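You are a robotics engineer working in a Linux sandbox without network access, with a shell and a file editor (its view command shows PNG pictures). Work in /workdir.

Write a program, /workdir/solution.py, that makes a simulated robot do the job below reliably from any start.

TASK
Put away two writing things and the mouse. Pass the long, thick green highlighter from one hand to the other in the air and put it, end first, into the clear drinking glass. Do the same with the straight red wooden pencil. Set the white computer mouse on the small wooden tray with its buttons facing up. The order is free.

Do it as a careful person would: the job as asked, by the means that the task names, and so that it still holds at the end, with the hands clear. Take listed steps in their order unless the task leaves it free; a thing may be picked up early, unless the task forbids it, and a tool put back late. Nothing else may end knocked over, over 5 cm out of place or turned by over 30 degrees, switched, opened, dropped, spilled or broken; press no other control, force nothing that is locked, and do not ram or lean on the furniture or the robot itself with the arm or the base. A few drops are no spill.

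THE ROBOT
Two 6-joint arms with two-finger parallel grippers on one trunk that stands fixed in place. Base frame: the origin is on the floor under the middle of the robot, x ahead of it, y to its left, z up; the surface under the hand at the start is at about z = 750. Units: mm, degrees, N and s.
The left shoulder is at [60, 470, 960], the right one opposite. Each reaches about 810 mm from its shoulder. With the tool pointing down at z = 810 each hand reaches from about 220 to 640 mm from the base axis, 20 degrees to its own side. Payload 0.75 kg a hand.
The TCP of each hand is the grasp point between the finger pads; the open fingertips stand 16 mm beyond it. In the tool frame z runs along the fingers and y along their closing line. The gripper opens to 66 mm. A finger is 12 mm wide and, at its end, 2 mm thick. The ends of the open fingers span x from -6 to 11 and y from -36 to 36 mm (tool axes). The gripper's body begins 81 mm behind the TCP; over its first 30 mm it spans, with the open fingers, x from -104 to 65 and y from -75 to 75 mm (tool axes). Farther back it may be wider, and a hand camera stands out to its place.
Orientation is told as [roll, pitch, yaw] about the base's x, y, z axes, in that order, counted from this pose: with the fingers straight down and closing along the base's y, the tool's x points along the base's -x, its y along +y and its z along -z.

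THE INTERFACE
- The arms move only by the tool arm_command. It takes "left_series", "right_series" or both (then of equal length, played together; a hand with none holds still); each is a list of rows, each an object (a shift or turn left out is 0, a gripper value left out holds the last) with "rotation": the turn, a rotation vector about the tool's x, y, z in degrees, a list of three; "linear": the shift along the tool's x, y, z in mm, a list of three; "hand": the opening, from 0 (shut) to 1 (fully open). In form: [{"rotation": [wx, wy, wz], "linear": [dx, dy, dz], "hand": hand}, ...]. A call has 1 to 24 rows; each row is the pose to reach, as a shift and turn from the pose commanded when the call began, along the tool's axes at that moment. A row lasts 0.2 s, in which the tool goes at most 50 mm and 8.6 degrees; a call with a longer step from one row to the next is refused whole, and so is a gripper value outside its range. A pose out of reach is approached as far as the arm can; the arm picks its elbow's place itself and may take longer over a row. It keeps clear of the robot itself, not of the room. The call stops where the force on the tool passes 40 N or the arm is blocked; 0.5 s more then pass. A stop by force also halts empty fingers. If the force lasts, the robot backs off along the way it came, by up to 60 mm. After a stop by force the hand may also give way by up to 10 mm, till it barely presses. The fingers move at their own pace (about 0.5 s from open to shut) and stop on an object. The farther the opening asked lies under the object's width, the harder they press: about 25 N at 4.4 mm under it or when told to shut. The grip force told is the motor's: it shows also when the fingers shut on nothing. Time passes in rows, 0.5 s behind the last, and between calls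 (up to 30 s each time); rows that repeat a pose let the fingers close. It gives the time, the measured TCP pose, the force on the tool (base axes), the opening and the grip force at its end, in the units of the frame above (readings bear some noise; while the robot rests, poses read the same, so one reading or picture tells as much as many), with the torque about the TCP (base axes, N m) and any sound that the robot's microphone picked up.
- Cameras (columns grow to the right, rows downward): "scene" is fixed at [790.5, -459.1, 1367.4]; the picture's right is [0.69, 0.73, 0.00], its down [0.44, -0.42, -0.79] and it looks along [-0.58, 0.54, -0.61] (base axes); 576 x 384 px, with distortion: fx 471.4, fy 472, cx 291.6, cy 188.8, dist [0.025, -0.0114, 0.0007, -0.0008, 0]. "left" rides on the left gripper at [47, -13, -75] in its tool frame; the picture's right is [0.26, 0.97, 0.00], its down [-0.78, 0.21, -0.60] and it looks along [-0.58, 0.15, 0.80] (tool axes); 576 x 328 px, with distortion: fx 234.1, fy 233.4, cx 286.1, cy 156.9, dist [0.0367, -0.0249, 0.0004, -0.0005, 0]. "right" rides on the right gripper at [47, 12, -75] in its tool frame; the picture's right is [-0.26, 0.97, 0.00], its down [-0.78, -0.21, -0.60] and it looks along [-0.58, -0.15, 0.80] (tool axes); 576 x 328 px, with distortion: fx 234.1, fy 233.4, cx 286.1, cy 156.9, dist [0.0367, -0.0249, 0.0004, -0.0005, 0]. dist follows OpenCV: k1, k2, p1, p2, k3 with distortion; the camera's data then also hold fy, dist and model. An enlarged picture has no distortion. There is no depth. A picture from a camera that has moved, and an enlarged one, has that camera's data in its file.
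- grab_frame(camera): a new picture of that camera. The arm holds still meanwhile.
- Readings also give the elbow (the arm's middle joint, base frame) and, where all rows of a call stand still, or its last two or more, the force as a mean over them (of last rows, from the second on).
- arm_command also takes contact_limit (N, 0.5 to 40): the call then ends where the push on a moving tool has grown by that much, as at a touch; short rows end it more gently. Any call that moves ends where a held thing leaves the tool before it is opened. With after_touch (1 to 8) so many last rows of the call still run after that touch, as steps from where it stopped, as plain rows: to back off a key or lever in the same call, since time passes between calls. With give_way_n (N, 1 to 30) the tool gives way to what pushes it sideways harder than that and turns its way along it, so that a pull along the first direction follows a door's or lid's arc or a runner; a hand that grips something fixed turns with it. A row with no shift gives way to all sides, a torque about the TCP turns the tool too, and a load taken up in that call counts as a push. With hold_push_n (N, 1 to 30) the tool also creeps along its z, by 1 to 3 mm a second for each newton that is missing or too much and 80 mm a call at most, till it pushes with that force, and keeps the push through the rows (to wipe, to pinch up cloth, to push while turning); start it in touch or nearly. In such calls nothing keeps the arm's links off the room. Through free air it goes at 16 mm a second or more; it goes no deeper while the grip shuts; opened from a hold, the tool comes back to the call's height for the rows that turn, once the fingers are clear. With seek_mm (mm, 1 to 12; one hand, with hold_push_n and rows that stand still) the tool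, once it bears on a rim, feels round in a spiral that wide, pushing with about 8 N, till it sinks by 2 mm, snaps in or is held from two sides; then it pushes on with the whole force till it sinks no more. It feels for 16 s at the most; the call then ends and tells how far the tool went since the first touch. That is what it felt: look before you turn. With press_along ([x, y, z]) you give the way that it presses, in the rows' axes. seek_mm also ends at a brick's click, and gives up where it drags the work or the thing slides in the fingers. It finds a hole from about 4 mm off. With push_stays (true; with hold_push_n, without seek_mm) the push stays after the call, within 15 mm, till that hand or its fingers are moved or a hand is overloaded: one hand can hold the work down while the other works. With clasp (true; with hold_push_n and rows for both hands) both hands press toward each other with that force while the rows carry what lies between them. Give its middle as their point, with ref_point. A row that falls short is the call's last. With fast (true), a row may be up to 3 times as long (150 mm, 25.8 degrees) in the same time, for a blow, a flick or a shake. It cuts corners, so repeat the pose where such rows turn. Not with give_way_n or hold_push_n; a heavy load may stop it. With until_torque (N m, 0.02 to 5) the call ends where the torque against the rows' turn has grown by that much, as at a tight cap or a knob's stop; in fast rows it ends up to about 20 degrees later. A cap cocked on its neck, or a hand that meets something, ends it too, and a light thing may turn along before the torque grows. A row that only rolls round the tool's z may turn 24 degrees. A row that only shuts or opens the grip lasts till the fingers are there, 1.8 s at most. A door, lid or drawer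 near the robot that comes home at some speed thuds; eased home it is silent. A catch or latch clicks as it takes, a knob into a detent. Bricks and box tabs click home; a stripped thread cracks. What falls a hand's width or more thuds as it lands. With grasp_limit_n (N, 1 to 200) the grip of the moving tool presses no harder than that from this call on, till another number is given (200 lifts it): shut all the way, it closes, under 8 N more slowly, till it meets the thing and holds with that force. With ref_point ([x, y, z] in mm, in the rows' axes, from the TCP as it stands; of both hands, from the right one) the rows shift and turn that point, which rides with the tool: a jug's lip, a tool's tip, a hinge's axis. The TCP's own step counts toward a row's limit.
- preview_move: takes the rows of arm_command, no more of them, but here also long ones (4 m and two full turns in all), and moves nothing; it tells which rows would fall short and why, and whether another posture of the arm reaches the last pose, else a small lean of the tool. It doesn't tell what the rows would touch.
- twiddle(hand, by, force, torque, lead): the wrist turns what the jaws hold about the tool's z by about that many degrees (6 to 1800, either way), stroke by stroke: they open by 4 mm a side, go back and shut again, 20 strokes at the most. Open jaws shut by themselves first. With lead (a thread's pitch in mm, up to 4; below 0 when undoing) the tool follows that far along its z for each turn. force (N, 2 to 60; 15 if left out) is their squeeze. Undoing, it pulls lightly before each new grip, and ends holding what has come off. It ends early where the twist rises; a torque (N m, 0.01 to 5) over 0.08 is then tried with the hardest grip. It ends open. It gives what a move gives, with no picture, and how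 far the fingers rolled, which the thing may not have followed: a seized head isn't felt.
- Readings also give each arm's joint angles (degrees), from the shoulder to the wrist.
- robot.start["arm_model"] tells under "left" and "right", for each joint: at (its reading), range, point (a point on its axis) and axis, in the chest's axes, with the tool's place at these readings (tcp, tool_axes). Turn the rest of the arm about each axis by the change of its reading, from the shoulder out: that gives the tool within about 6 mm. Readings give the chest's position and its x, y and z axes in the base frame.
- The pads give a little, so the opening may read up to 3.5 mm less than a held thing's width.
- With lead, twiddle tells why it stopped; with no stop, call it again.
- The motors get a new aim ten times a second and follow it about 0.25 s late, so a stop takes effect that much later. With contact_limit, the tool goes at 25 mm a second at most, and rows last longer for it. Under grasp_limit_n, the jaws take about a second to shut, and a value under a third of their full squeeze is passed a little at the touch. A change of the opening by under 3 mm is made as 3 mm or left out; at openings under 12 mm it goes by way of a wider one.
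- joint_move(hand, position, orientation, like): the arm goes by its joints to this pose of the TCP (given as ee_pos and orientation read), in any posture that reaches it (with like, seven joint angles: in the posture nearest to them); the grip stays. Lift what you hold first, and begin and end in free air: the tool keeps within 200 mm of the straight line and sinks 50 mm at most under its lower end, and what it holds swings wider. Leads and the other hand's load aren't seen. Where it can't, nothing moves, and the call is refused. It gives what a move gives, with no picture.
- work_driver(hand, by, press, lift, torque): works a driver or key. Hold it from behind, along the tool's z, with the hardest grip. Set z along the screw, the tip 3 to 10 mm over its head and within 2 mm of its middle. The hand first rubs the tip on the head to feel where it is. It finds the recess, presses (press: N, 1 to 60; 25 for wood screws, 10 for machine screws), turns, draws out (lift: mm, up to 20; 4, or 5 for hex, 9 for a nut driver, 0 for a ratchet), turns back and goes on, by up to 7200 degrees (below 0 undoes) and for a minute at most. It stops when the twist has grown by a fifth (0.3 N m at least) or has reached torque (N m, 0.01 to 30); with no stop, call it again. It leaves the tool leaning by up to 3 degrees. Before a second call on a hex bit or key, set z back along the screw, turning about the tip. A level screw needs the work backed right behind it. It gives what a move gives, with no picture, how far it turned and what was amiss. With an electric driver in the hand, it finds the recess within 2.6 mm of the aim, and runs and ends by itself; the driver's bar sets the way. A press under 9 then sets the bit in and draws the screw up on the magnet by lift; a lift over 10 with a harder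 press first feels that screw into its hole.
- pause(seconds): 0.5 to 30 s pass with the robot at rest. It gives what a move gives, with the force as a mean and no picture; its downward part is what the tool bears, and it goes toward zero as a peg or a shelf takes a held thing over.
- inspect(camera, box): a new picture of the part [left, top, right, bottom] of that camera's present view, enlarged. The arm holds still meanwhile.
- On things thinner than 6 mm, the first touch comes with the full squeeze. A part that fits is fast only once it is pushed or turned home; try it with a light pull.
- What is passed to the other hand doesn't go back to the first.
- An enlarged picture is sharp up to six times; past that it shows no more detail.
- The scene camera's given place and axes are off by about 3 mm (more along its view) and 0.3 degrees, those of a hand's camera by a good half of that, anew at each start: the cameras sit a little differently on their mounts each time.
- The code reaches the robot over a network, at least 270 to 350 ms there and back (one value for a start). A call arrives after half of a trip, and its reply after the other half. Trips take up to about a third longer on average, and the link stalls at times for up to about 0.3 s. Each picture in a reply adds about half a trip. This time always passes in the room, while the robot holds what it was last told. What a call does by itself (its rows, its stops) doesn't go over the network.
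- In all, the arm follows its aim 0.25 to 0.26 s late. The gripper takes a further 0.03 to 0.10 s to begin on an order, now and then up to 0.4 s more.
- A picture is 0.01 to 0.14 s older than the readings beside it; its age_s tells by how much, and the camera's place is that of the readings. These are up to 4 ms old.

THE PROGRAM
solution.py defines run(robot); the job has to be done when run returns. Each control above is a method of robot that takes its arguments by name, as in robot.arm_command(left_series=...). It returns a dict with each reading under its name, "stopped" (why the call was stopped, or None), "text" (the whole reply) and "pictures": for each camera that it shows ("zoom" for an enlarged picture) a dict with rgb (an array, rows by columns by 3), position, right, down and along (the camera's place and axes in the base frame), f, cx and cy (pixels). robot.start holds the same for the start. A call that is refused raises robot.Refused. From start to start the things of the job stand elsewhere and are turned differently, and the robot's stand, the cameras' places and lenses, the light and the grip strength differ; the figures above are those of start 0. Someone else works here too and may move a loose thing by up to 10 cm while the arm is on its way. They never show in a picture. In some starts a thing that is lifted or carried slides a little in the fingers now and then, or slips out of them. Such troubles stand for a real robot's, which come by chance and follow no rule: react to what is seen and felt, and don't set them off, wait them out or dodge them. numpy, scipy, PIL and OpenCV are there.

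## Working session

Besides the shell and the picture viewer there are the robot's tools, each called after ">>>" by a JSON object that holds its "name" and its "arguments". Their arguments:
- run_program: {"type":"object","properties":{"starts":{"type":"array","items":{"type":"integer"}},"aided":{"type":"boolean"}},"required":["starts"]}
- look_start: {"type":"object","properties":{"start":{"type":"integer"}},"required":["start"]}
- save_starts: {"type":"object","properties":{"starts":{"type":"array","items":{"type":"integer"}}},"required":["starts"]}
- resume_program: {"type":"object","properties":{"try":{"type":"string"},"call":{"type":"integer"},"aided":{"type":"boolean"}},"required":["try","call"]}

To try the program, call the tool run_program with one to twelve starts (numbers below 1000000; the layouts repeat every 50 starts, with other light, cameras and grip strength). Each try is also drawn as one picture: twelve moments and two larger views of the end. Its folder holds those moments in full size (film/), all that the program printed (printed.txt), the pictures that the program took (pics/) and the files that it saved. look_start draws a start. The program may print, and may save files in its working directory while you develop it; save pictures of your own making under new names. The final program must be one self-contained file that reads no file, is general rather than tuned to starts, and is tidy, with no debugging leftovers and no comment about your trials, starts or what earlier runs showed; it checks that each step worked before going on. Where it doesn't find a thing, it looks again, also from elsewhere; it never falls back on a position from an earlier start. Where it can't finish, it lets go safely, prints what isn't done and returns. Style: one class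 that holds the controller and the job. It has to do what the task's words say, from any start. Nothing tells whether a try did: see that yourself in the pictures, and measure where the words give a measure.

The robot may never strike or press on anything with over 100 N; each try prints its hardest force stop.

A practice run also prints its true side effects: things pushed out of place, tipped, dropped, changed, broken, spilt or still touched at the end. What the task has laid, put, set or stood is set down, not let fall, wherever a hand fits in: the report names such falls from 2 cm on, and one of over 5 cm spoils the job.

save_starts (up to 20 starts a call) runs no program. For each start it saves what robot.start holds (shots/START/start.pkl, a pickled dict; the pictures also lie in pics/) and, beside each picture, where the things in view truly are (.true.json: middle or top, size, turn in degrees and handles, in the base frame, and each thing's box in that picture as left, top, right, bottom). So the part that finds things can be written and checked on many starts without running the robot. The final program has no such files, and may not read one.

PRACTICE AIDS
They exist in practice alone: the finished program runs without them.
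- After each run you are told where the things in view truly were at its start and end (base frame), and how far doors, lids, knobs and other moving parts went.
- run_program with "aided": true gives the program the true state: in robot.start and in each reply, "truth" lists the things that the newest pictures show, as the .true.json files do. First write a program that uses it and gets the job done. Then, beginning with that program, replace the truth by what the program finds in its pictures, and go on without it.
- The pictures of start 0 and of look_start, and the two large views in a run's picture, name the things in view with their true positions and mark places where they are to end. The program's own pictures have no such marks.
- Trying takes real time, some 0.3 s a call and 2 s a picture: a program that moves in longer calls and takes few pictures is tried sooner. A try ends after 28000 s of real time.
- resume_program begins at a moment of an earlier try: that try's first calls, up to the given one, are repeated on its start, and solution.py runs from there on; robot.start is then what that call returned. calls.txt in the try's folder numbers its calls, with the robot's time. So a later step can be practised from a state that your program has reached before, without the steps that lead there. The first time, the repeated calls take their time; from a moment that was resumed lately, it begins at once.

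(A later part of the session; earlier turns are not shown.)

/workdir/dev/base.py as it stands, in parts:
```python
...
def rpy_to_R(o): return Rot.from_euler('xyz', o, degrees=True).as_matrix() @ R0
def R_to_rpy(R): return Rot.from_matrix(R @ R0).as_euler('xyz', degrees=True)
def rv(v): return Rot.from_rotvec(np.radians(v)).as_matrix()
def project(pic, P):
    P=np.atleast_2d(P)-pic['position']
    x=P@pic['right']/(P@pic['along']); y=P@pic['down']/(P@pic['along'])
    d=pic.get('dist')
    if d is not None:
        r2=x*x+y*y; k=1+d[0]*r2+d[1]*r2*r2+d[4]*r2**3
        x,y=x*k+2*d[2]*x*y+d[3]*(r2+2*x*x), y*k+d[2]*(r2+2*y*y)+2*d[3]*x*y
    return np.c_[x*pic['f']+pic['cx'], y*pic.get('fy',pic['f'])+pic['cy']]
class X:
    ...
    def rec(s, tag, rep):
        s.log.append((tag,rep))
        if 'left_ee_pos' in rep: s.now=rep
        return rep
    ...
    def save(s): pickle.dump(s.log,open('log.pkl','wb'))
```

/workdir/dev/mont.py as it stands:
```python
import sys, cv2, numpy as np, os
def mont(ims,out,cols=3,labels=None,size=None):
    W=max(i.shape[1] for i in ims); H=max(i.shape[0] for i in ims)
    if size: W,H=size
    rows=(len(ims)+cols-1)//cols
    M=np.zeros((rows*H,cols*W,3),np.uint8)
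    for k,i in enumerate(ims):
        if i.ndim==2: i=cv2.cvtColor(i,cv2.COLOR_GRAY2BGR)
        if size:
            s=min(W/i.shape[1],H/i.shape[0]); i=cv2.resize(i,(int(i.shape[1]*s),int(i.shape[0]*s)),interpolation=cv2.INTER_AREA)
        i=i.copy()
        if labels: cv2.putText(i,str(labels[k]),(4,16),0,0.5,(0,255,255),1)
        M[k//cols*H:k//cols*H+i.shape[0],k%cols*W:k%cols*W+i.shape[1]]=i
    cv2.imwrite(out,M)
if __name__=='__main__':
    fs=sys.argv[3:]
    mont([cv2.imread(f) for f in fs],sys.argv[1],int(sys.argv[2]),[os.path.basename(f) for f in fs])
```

View /workdir/dev/a.png

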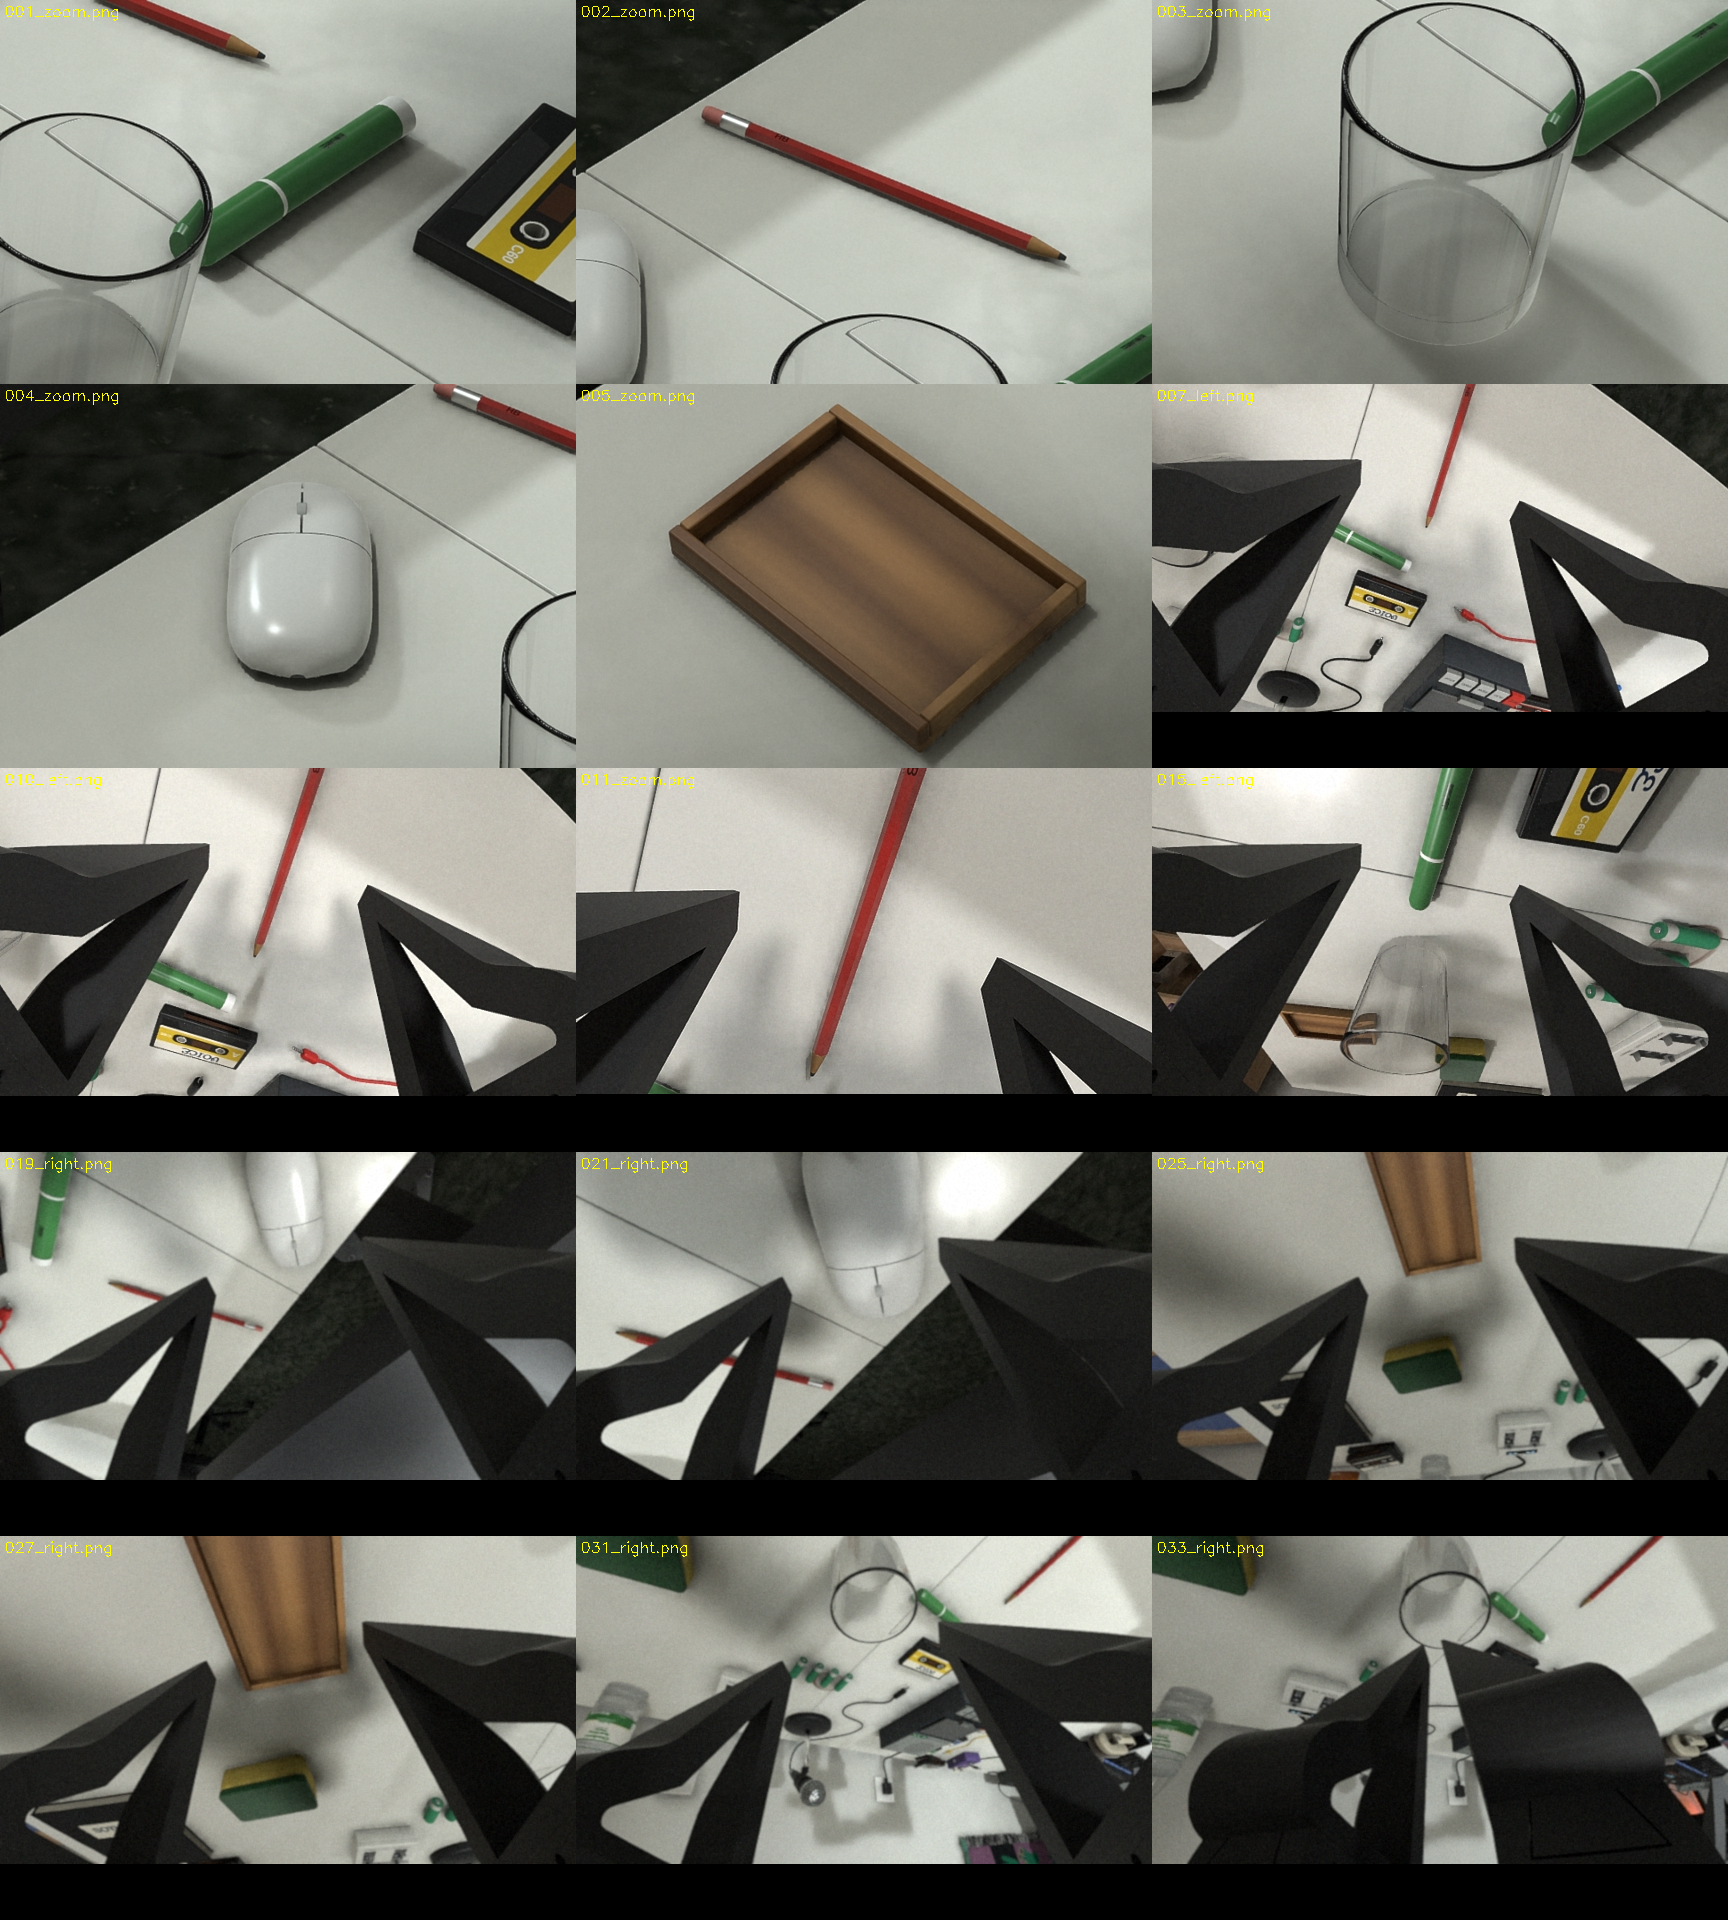

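```bash
cd /workdir; cat > dev/kin.py <<'E'
import numpy as np, pickle, sys
sys.path.insert(0,'/workdir/dev')
from base import *
J=[0,1,3,4,5,6]
class Arm:
    def __init__(s,start,h):
        m=start['arm_model'][h]; C=np.array(start['chest axes']).T; c=np.array(start['chest position'])
        s.at=np.array(m['at'])[J]; s.rng=np.array(m['range'])[J]
        s.pt=np.array(m['point'])[J]@C.T+c; s.ax=np.array(m['axis'])[J]@C.T; s.ax/=np.linalg.norm(s.ax,axis=1)[:,None]
        s.tcp=C@np.array(m['tcp'])+c; s.R=Rot.from_matrix(C@np.array(m['tool_axes']).T).as_matrix()
    def fk(s,q,jac=False):
        R=np.eye(3); t=np.zeros(3); A=[];P=[]
        for i in range(6):
            A.append(R@s.ax[i]); P.append(R@s.pt[i]+t)
            Ri=cv2.Rodrigues(s.ax[i]*np.radians(q[i]-s.at[i]))[0]
            t=t+R@(s.pt[i]-Ri@s.pt[i]); R=R@Ri
        p=R@s.tcp+t
        if jac:
            A=np.array(A);P=np.array(P)
            return p,R@s.R,np.vstack([np.cross(A,p-P).T,A.T])
        return p,R@s.R
    def ik(s,p,R,q):
        q=np.array(q,float)
        for _ in range(40):
            p1,R1,Jm=s.fk(q,True)
            e=np.r_[p-p1,200*Rot.from_matrix(R@R1.T).as_rotvec()]
            if np.abs(e).max()<.01: break
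            Jm=Jm.copy();Jm[3:]*=200
            d=np.linalg.solve(Jm.T@Jm+4*np.eye(6),Jm.T@e)
            d*=min(1,.3/np.abs(d).max())
            q=np.clip(q+np.degrees(d),s.rng[:,0],s.rng[:,1])
        return q,np.linalg.norm(e)
if __name__=='__main__':
    np.set_printoptions(suppress=True,precision=2,linewidth=160)
    log=pickle.load(open(sys.argv[1],'rb')); st=log[0][1]
    for h in ('left','right'):
        a=Arm(st,h)
        for tag,r in log:
            if h+'_ee_pos' in r:
                q=np.array(r[h+'_joint angles'])[J]
                p,R,Jm=a.fk(q,True)
                W=np.r_[np.array(r[h+'_ft_force'])/1000,r[h+'_torque']]
                print(h,tag,q,p-r[h+'_ee_pos'],np.degrees(Rot.from_matrix(R@rpy_to_R(r[h+'_orientation']).T).as_rotvec()),'tau',Jm.T@W)
E
python3 dev/kin.py runs/003_start0/log.pkl; python3 - <<'E'
import pickle
log=pickle.load(open('/workdir/runs/003_start0/log.pkl','rb'))
print(log[7][1]['text'], log[7][1].keys())
E
```

```text
left start [50.8 11.2 81.6  0.1 87.8 50.7] [ 0.24 -0.23  0.34] [-0.1   0.    0.04] tau [-0.32  0.06  0.15 -0.11  0.05  0.01]
left move [ 45.4  14.9 100.3   0.4  64.2  55.7] [-0.3  -0.27  0.15] [-0.    0.01  0.01] tau [ 0.16 -1.94 -1.9  -0.   -0.18 -0.05]
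left move [ 45.1  23.6 106.    0.2  50.4  56. ] [0.05 0.12 0.  ] [ 0.02 -0.02 -0.04] tau [ 0.23 -2.58 -2.64  0.05 -0.52 -0.06]
left move [37.4 40.5 60.  -0.1 80.1 33.1] [ 0.02  0.29 -0.05] [ 0.01 -0.01  0.02] tau [0.22 2.53 5.7  0.08 3.77 0.  ]
left move [ 37.2  45.9  62.2  -0.1  71.8 -57.7] [ 0.14  0.15 -0.23] [0.08 0.05 0.  ] tau [ 0.33 -2.19 -1.06  0.06  0.32  0.02]
left move [ 32.8  11.2  89.5   0.   80.  -13.1] [-0.03 -0.27  0.2 ] [-0.02 -0.08 -0.07] tau [ 0.57 -0.42 -4.57  0.16 -3.4  -0.03]
left move [ 32.7  11.   89.7   0.1  80.2 -13. ] [-0.04 -0.25  0.02] [ 0.01 -0.   -0.05] tau [ 0.37  0.42 -3.16  0.1  -2.78  0.  ]
left move [ 32.7  11.   89.7   0.1  80.2 -12.9] [ 0.16 -0.45 -0.08] [-0.06 -0.07  0.05] tau [ 0.22  0.27 -3.1   0.01 -2.6  -0.04]
left move [ 32.7  10.9  89.8   0.1  80.3 -12.9] [-0.35 -0.29 -0.07] [-0.01  0.01  0.05] tau [ 0.25  0.69 -2.31  0.03 -2.23 -0.05]
left move [ 32.7  10.8  89.8   0.1  80.3 -12.9] [ 0.   -0.27  0.34] [-0.06 -0.07  0.05] tau [ 0.1   0.7  -2.04 -0.04 -1.99 -0.01]
left move [ 32.7  10.8  89.8   0.1  80.3 -12.9] [ 0.1  -0.37  0.14] [-0.06 -0.07 -0.05] tau [ 0.13  0.28 -2.28 -0.03 -1.91 -0.03]
left move [ 32.7  10.8  89.9   0.1  80.3 -12.9] [-0.17 -0.23 -0.57] [ 0.06  0.08 -0.05] tau [ 0.42  0.44 -1.95  0.13 -1.8  -0.01]
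left move [ 32.6  10.7  89.9   0.1  80.3 -12.9] [ 0.37  0.1  -0.06] [ 0.01 -0.    0.05] tau [ 0.69  1.02 -1.23  0.27 -1.55 -0.04]
left move [ 32.6  10.7  89.9   0.1  80.3 -12.9] [ 0.37 -0.   -0.26] [ 0.01 -0.    0.05] tau [-0.02  0.35 -1.43 -0.05 -1.31 -0.04]
right start [60.3 16.3 65.2  0.  99.3 60.2] [ 0.23 -0.1  -0.  ] [ 0.   -0.05  0.03] tau [-0.09  0.01  0.05 -0.05  0.08 -0.03]
right move [60.3 16.3 65.1  0.2 99.4 60.2] [-0.21 -0.02  0.22] [0.   0.02 0.06] tau [ 0.08  0.43  1.28 -0.04  0.62  0.03]
right move [60.3 16.3 65.1  0.2 99.4 60.2] [-0.31 -0.02  0.12] [0.   0.02 0.06] tau [ 0.14  0.52  1.2  -0.02  0.51  0.02]
right move [60.3 16.3 65.1  0.2 99.4 60.2] [-0.31  0.08  0.02] [0.   0.02 0.06] tau [-0.15  0.05  0.8  -0.17  0.49  0.01]
right move [60.3 16.3 65.1  0.2 99.4 60.2] [-0.41  0.08 -0.18] [0.   0.02 0.06] tau [-0.27  0.47  0.67 -0.19  0.15  0.03]
right move [60.3 16.3 65.   0.2 99.5 60.2] [-0.44  0.01  0.23] [0.   0.02 0.06] tau [ 0.04 -0.12  0.33 -0.03  0.21  0.01]
right move [ 62.9  46.1  48.4  -0.2  85.5 -70.8] [-0.05  0.07 -0.62] [-0.06 -0.01 -0.05] tau [-0.54  3.54  7.44 -0.27  5.84  0.04]
right move [ 63.2  52.3  53.4  -0.2  73.9 -70.9] [ 0.59  0.06 -0.34] [ 0.02 -0.04 -0.11] tau [-0.39 -3.49 -3.1  -0.09 -1.08  0.03]
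right move [ 63.2  48.8  49.2   0.   84.8 -27.7] [-0.35 -0.33 -0.12] [-0.04 -0.    0.06] tau [ 0.09  4.77  3.51 -0.05  0.79 -0.01]
right move [43.2 22.5 88.7  1.4 67.9 38.8] [0.07 0.45 0.16] [ 0.07 -0.02  0.02] tau [ 0.49 -0.47 -5.69  0.29 -3.64 -0.02]
right move [42.8 28.2 93.8  0.5 55.8 38.9] [-0.38 -0.22  0.12] [ 0.01  0.01 -0.06] tau [ 0.23 -2.83 -2.78  0.26 -0.58  0.08]
right move [42.9 22.3 84.7 -0.3 75.4 39.3] [ 0.05 -0.37  0.13] [ 0.05  0.03 -0.01] tau [-0.21  4.01  3.12 -0.01  0.15 -0.03]
right move [48.4 29.  68.3 -1.8 62.1  4.1] [ 0.07 -0.16  0.29] [-0.02 -0.04  0.04] tau [ 0.24  1.78  6.1   0.08  4.51 -0.02]
right move [48.5 30.4 68.5 -1.1 60.1  3.4] [-0.    0.19 -0.06] [-0.05 -0.01  0.06] tau [ 0.25 -3.06 -2.25 -0.03 -0.36 -0.02]
taken dict_keys(['stopped', 'text', 'taken', 'truth', 'pictures'])
```

```bash
cd /workdir; cat > dev/ortho.py <<'E'
import sys; sys.path.insert(0,'/workdir/dev')
from base import *
from mont import mont
log=pickle.load(open('runs/003_start0/log.pkl','rb'))
def ortho(pic,c,yaw,L,W,s=5):
    a=np.radians(yaw); ex=np.array([np.cos(a),np.sin(a),0]); ey=np.array([np.sin(a),-np.cos(a),0])
    u,v=np.meshgrid((np.arange(L*s)-L*s/2)/s,(np.arange(W*s)-W*s/2)/s)
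    P=np.array(c)+u[...,None]*ex+v[...,None]*ey
    uv=project(pic,P.reshape(-1,3)).reshape(*u.shape,2).astype(np.float32)
    im=cv2.remap(pic['rgb'],uv[...,0],uv[...,1],cv2.INTER_CUBIC)[:,:,::-1].copy()
    for k in range(-100,101,10):
        cv2.line(im,(int(L*s/2+k*s),0),(int(L*s/2+k*s),14 if k%50==0 else 7),(255,0,0),1)
        cv2.line(im,(0,int(W*s/2+k*s)),(14 if k%50==0 else 7,int(W*s/2+k*s)),(255,0,0),1)
    return im
Z=[r['pictures']['zoom'] for t,r in log[1:6]]
ims=[ortho(Z[0],(488,143,758.5),-95,200,40),ortho(Z[1],(346,182,754),11,200,40),ortho(Z[2],(486,5,842),0,200,100),ortho(Z[3],(313,28,760),134,200,100),ortho(Z[4],(390,-161,762),4,200,100)]
cv2.imwrite('dev/a.png',np.vstack(ims))
E
python3 dev/ortho.py
```

```text
(no output)
```

View /workdir/dev/a.png

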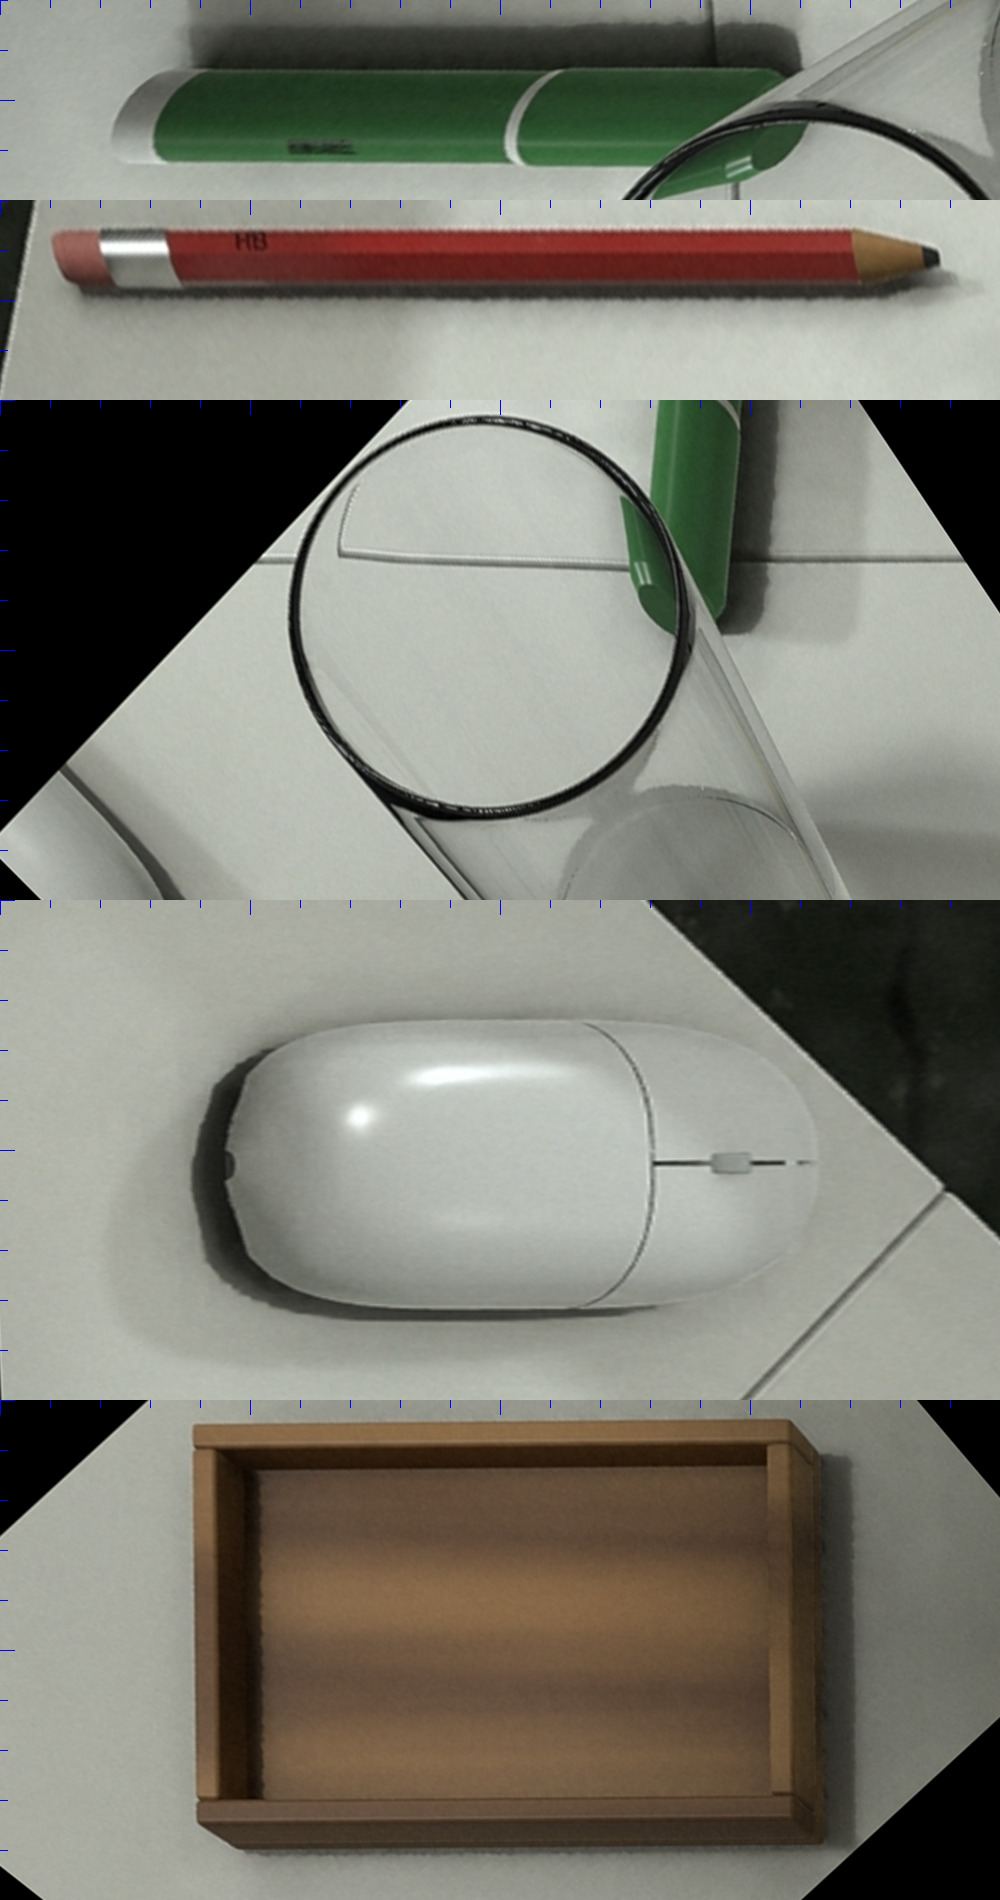

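```bash
cd /workdir; python3 - <<'E'
src=open('dev/base.py').read()+open('dev/kin.py').read().split("from base import *")[1].split("if __name__")[0]
open('dev/lib.py','w').write(src+'''
class Y(X):
    def __init__(s,robot):
        super().__init__(robot); s.cmd={}; s.arm={h:Arm(robot.start,h) for h in ('left','right')}
    def q(s,h): return np.array(s.now[h+'_joint angles'])[J]
    def jm(s,h,p,R):
        rep=s.r.joint_move(hand=h,position=[float(a) for a in p],orientation=[float(a) for a in R_to_rpy(R)],like=s.now[h+'_joint angles'])
        s.cmd[h]=(np.array(p,float),R); rep['cmd']=dict(s.cmd); rep['h']=h; s.rec('jm',rep)
    def go(s,h,p,R,step=35,turn=7,hold=0,hand=None,**kw):
        p0,Ra=s.cmd[h]; p=np.array(p,float)
        d=Ra.T@(p-p0); w=np.degrees(Rot.from_matrix(Ra.T@R).as_rotvec())
        n=int(max(1,np.ceil(np.linalg.norm(d)/step),np.ceil(np.linalg.norm(w)/turn)))
        if n+hold>24:
            s.go(h,p0+Ra@d/2,Ra@rv(w/2),step,turn); return s.go(h,p,R,step,turn,hold,hand,**kw)
        rows=[dict(linear=list(d*min(k,n)/n),rotation=list(w*min(k,n)/n)) for k in range(1,n+1+hold)]
        if hand is not None:
            for r in rows: r['hand']=hand
        rep=s.r.arm_command(**{h+'_series':rows},**kw)
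        s.cmd[h]=(p,R); rep['cmd']=dict(s.cmd); rep['h']=h
        if rep['stopped']: print(rep['stopped'])
        return s.rec('go',rep)
    def pic(s,h):
        rep=s.r.grab_frame(camera=h); rep['at']=s.now; s.log.append(('pic',rep))
    def pause(s,t,h):
        rep=s.r.pause(seconds=t); rep['cmd']=dict(s.cmd); rep['h']=h; s.rec('pause',rep)
''')
E
cp dev/lib.py solution.py; cat >> solution.py <<'E'
def run(robot):
    x=Y(robot); rng=np.random.default_rng(1)
    park={'left':((300,420,1080),rpy_to_R([0,0,0])),'right':((300,-420,1080),rpy_to_R([0,0,0]))}
    for h in park: x.jm(h,*park[h])
    for h,sg in (('right',-1),('left',1)):
        k=0
        while k<26:
            p=np.array([rng.uniform(300,480),sg*rng.uniform(-30,250),rng.uniform(885,1030)])
            az=np.degrees(np.arctan2(p[1]-sg*470,p[0]-60))
            yaw=az+rng.uniform(-110,110)
            R=rv([0,0,az])@rv([rng.uniform(-15,15),-rng.uniform(-10,35),0])@rv([0,0,-az])@rpy_to_R([0,0,yaw])
            al=R@np.array([-.58,0,.8]); c=p+R@np.array([47,0,-75]); aim=c+(R@np.array([-.3,0,.95]))*(750-c[2])/(R@np.array([-.3,0,.95]))[2]
            if not(330<aim[0]<520 and -170<aim[1]<220): continue
            q,e=x.arm[h].ik(p,R,x.q(h))
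            if e>.1 or q[2]<35 or abs(q[5])>150 or abs(q[3])>60: continue
            k+=1
            x.go(h,p,R)
            if k%3==0: x.pause(1.0,h); x.pause(3,h)
            x.pic(h)
            if k%5==0:
                for j in range(8):
                    x.go(h,p+rng.normal(0,8,3),R@rv(rng.normal(0,1.5,3)))
                x.pic(h)
        x.go(h,*park[h])
    x.save()
E
```

```text
(no output)
```

>>> {"name": "run_program", "arguments": {"starts": [0,4], "aided": true}}

```text
start 0: the program ran to its end; ended at 383 s after 232 calls; force stops 0; side effects: none; picture: runs/004_start0/film.png
truly, at the start (base frame, mm): highlighter middle [488.0, 143.0, 758.0], turned -95.0 degrees; drinking glass middle [486.0, 5.0, 796.0], turned -67.0 degrees; pencil middle [346.0, 182.0, 754.0], turned 11.0 degrees; computer mouse middle [313.0, 28.0, 761.0], turned 44.0 degrees; wooden tray middle [390.0, -161.0, 756.0], turned 4.0 degrees; menu mouse button middle [300.0, 61.0, 761.0], slid to -0.0 (shut 0.0, open 1.0); scroll wheel middle [293.0, 48.0, 763.0], turned to -0.0 degrees (shut 0.0, open 360.0); main mouse button middle [281.0, 42.0, 761.0], slid to -0.0 (shut 0.0, open 1.0); cassette middle [565.0, 200.0, 756.0], turned -87.0 degrees; patch lead plug middle [531.0, 307.0, 755.0], turned -11.0 degrees; recorder stop key middle [605.0, 326.0, 806.0], slid to -0.0 (shut 0.0, open 3.0); recorder forward key middle [605.0, 353.0, 806.0], slid to -0.0 (shut 0.0, open 3.0); recorder rewind key middle [605.0, 380.0, 806.0], slid to -0.0 (shut 0.0, open 3.0); recorder play key middle [605.0, 407.0, 806.0], slid to -0.0 (shut 0.0, open 3.0)
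truly, at the end (base frame, mm): highlighter middle [488.0, 143.0, 758.0], turned -95.0 degrees; drinking glass middle [486.0, 5.0, 796.0], turned -67.0 degrees; pencil middle [346.0, 182.0, 754.0], turned 11.0 degrees; computer mouse middle [313.0, 28.0, 761.0], turned 44.0 degrees; wooden tray middle [390.0, -161.0, 756.0], turned 4.0 degrees; patch lead middle [543.0, 429.0, 753.0]; recorder play key middle [605.0, 407.0, 806.0], slid to -0.0 (shut 0.0, open 3.0); recorder record key middle [605.0, 434.0, 806.0], slid to -0.0 (shut 0.0, open 3.0); recorder rewind key middle [605.0, 380.0, 806.0], slid to -0.0 (shut 0.0, open 3.0); patch lead plug middle [531.0, 307.0, 755.0], turned -11.0 degrees; recorder forward key middle [605.0, 353.0, 806.0], slid to -0.0 (shut 0.0, open 3.0); recorder stop key middle [605.0, 326.0, 806.0], slid to -0.0 (shut 0.0, open 3.0); patch lead plug middle [547.0, 548.0, 755.0], turned -171.0 degrees
truly, parts that move: menu mouse button slides from 0 (shut) to 1 (open) mm: -0 at the start, -0 to -0 on the way, -0 at the end; scroll wheel turns from 0 (shut) to 360 (open) degrees: -0 at the start, -0 to -0 on the way, -0 at the end; main mouse button slides from 0 (shut) to 1 (open) mm: -0 at the start, -0 to -0 on the way, -0 at the end; recorder stop key slides from 0 (shut) to 3 (open) mm: -0 at the start, -0 to -0 on the way, -0 at the end; recorder forward key slides from 0 (shut) to 3 (open) mm: -0 at the start, -0 to -0 on the way, -0 at the end; recorder rewind key slides from 0 (shut) to 3 (open) mm: -0 at the start, -0 to -0 on the way, -0 at the end; recorder play key slides from 0 (shut) to 3 (open) mm: -0 at the start, -0 to -0 on the way, -0 at the end; recorder record key slides from 0 (shut) to 3 (open) mm: -0 at the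 start, -0 to -0 on the way, -0 at the end

start 4: the program ran to its end; ended at 380 s after 232 calls; force stops 0; side effects: none; picture: runs/004_start4/film.png
truly, at the start (base frame, mm): highlighter middle [468.0, 123.0, 758.0], turned 59.0 degrees; drinking glass middle [512.0, -99.0, 796.0], turned 110.0 degrees; pencil middle [408.0, 163.0, 754.0], turned -90.0 degrees; computer mouse middle [299.0, 16.0, 761.0], turned 68.0 degrees; wooden tray middle [329.0, -159.0, 756.0], turned -42.0 degrees; main mouse button middle [264.0, 16.0, 761.0], slid to -0.0 (shut 0.0, open 1.0); scroll wheel middle [273.0, 26.0, 763.0], turned to -0.0 degrees (shut 0.0, open 360.0); menu mouse button middle [274.0, 40.0, 761.0], slid to -0.0 (shut 0.0, open 1.0); sponge middle [590.0, -250.0, 766.0]; cassette middle [565.0, 150.0, 756.0], turned -87.0 degrees; patch lead plug middle [531.0, 257.0, 755.0], turned -11.0 degrees
truly, at the end (base frame, mm): highlighter middle [468.0, 123.0, 758.0], turned 59.0 degrees; drinking glass middle [512.0, -99.0, 796.0], turned 110.0 degrees; pencil middle [408.0, 163.0, 754.0], turned -90.0 degrees; computer mouse middle [299.0, 16.0, 761.0], turned 68.0 degrees; wooden tray middle [329.0, -159.0, 756.0], turned -42.0 degrees; patch lead middle [543.0, 379.0, 753.0]; recorder record key middle [605.0, 384.0, 806.0], slid to -0.0 (shut 0.0, open 3.0); recorder play key middle [605.0, 357.0, 806.0], slid to -0.0 (shut 0.0, open 3.0); patch lead plug middle [547.0, 498.0, 755.0], turned -171.0 degrees; recorder rewind key middle [605.0, 330.0, 806.0], slid to -0.0 (shut 0.0, open 3.0); recorder forward key middle [605.0, 303.0, 806.0], slid to -0.0 (shut 0.0, open 3.0); patch lead plug middle [531.0, 257.0, 755.0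], turned -11.0 degrees; recorder stop key middle [605.0, 276.0, 806.0], slid to -0.0 (shut 0.0, open 3.0)
truly, parts that move: main mouse button slides from 0 (shut) to 1 (open) mm: -0 at the start, -0 to -0 on the way, -0 at the end; scroll wheel turns from 0 (shut) to 360 (open) degrees: -0 at the start, -0 to -0 on the way, -0 at the end; menu mouse button slides from 0 (shut) to 1 (open) mm: -0 at the start, -0 to -0 on the way, -0 at the end; recorder record key slides from 0 (shut) to 3 (open) mm: -0 at the start, -0 to -0 on the way, -0 at the end; recorder play key slides from 0 (shut) to 3 (open) mm: -0 at the start, -0 to -0 on the way, -0 at the end; recorder rewind key slides from 0 (shut) to 3 (open) mm: -0 at the start, -0 to -0 on the way, -0 at the end; recorder forward key slides from 0 (shut) to 3 (open) mm: -0 at the start, -0 to -0 on the way, -0 at the end; recorder stop key slides from 0 (shut) to 3 (open) mm: -0 at the start, -0 to -0 on the way, -0 at the end
```

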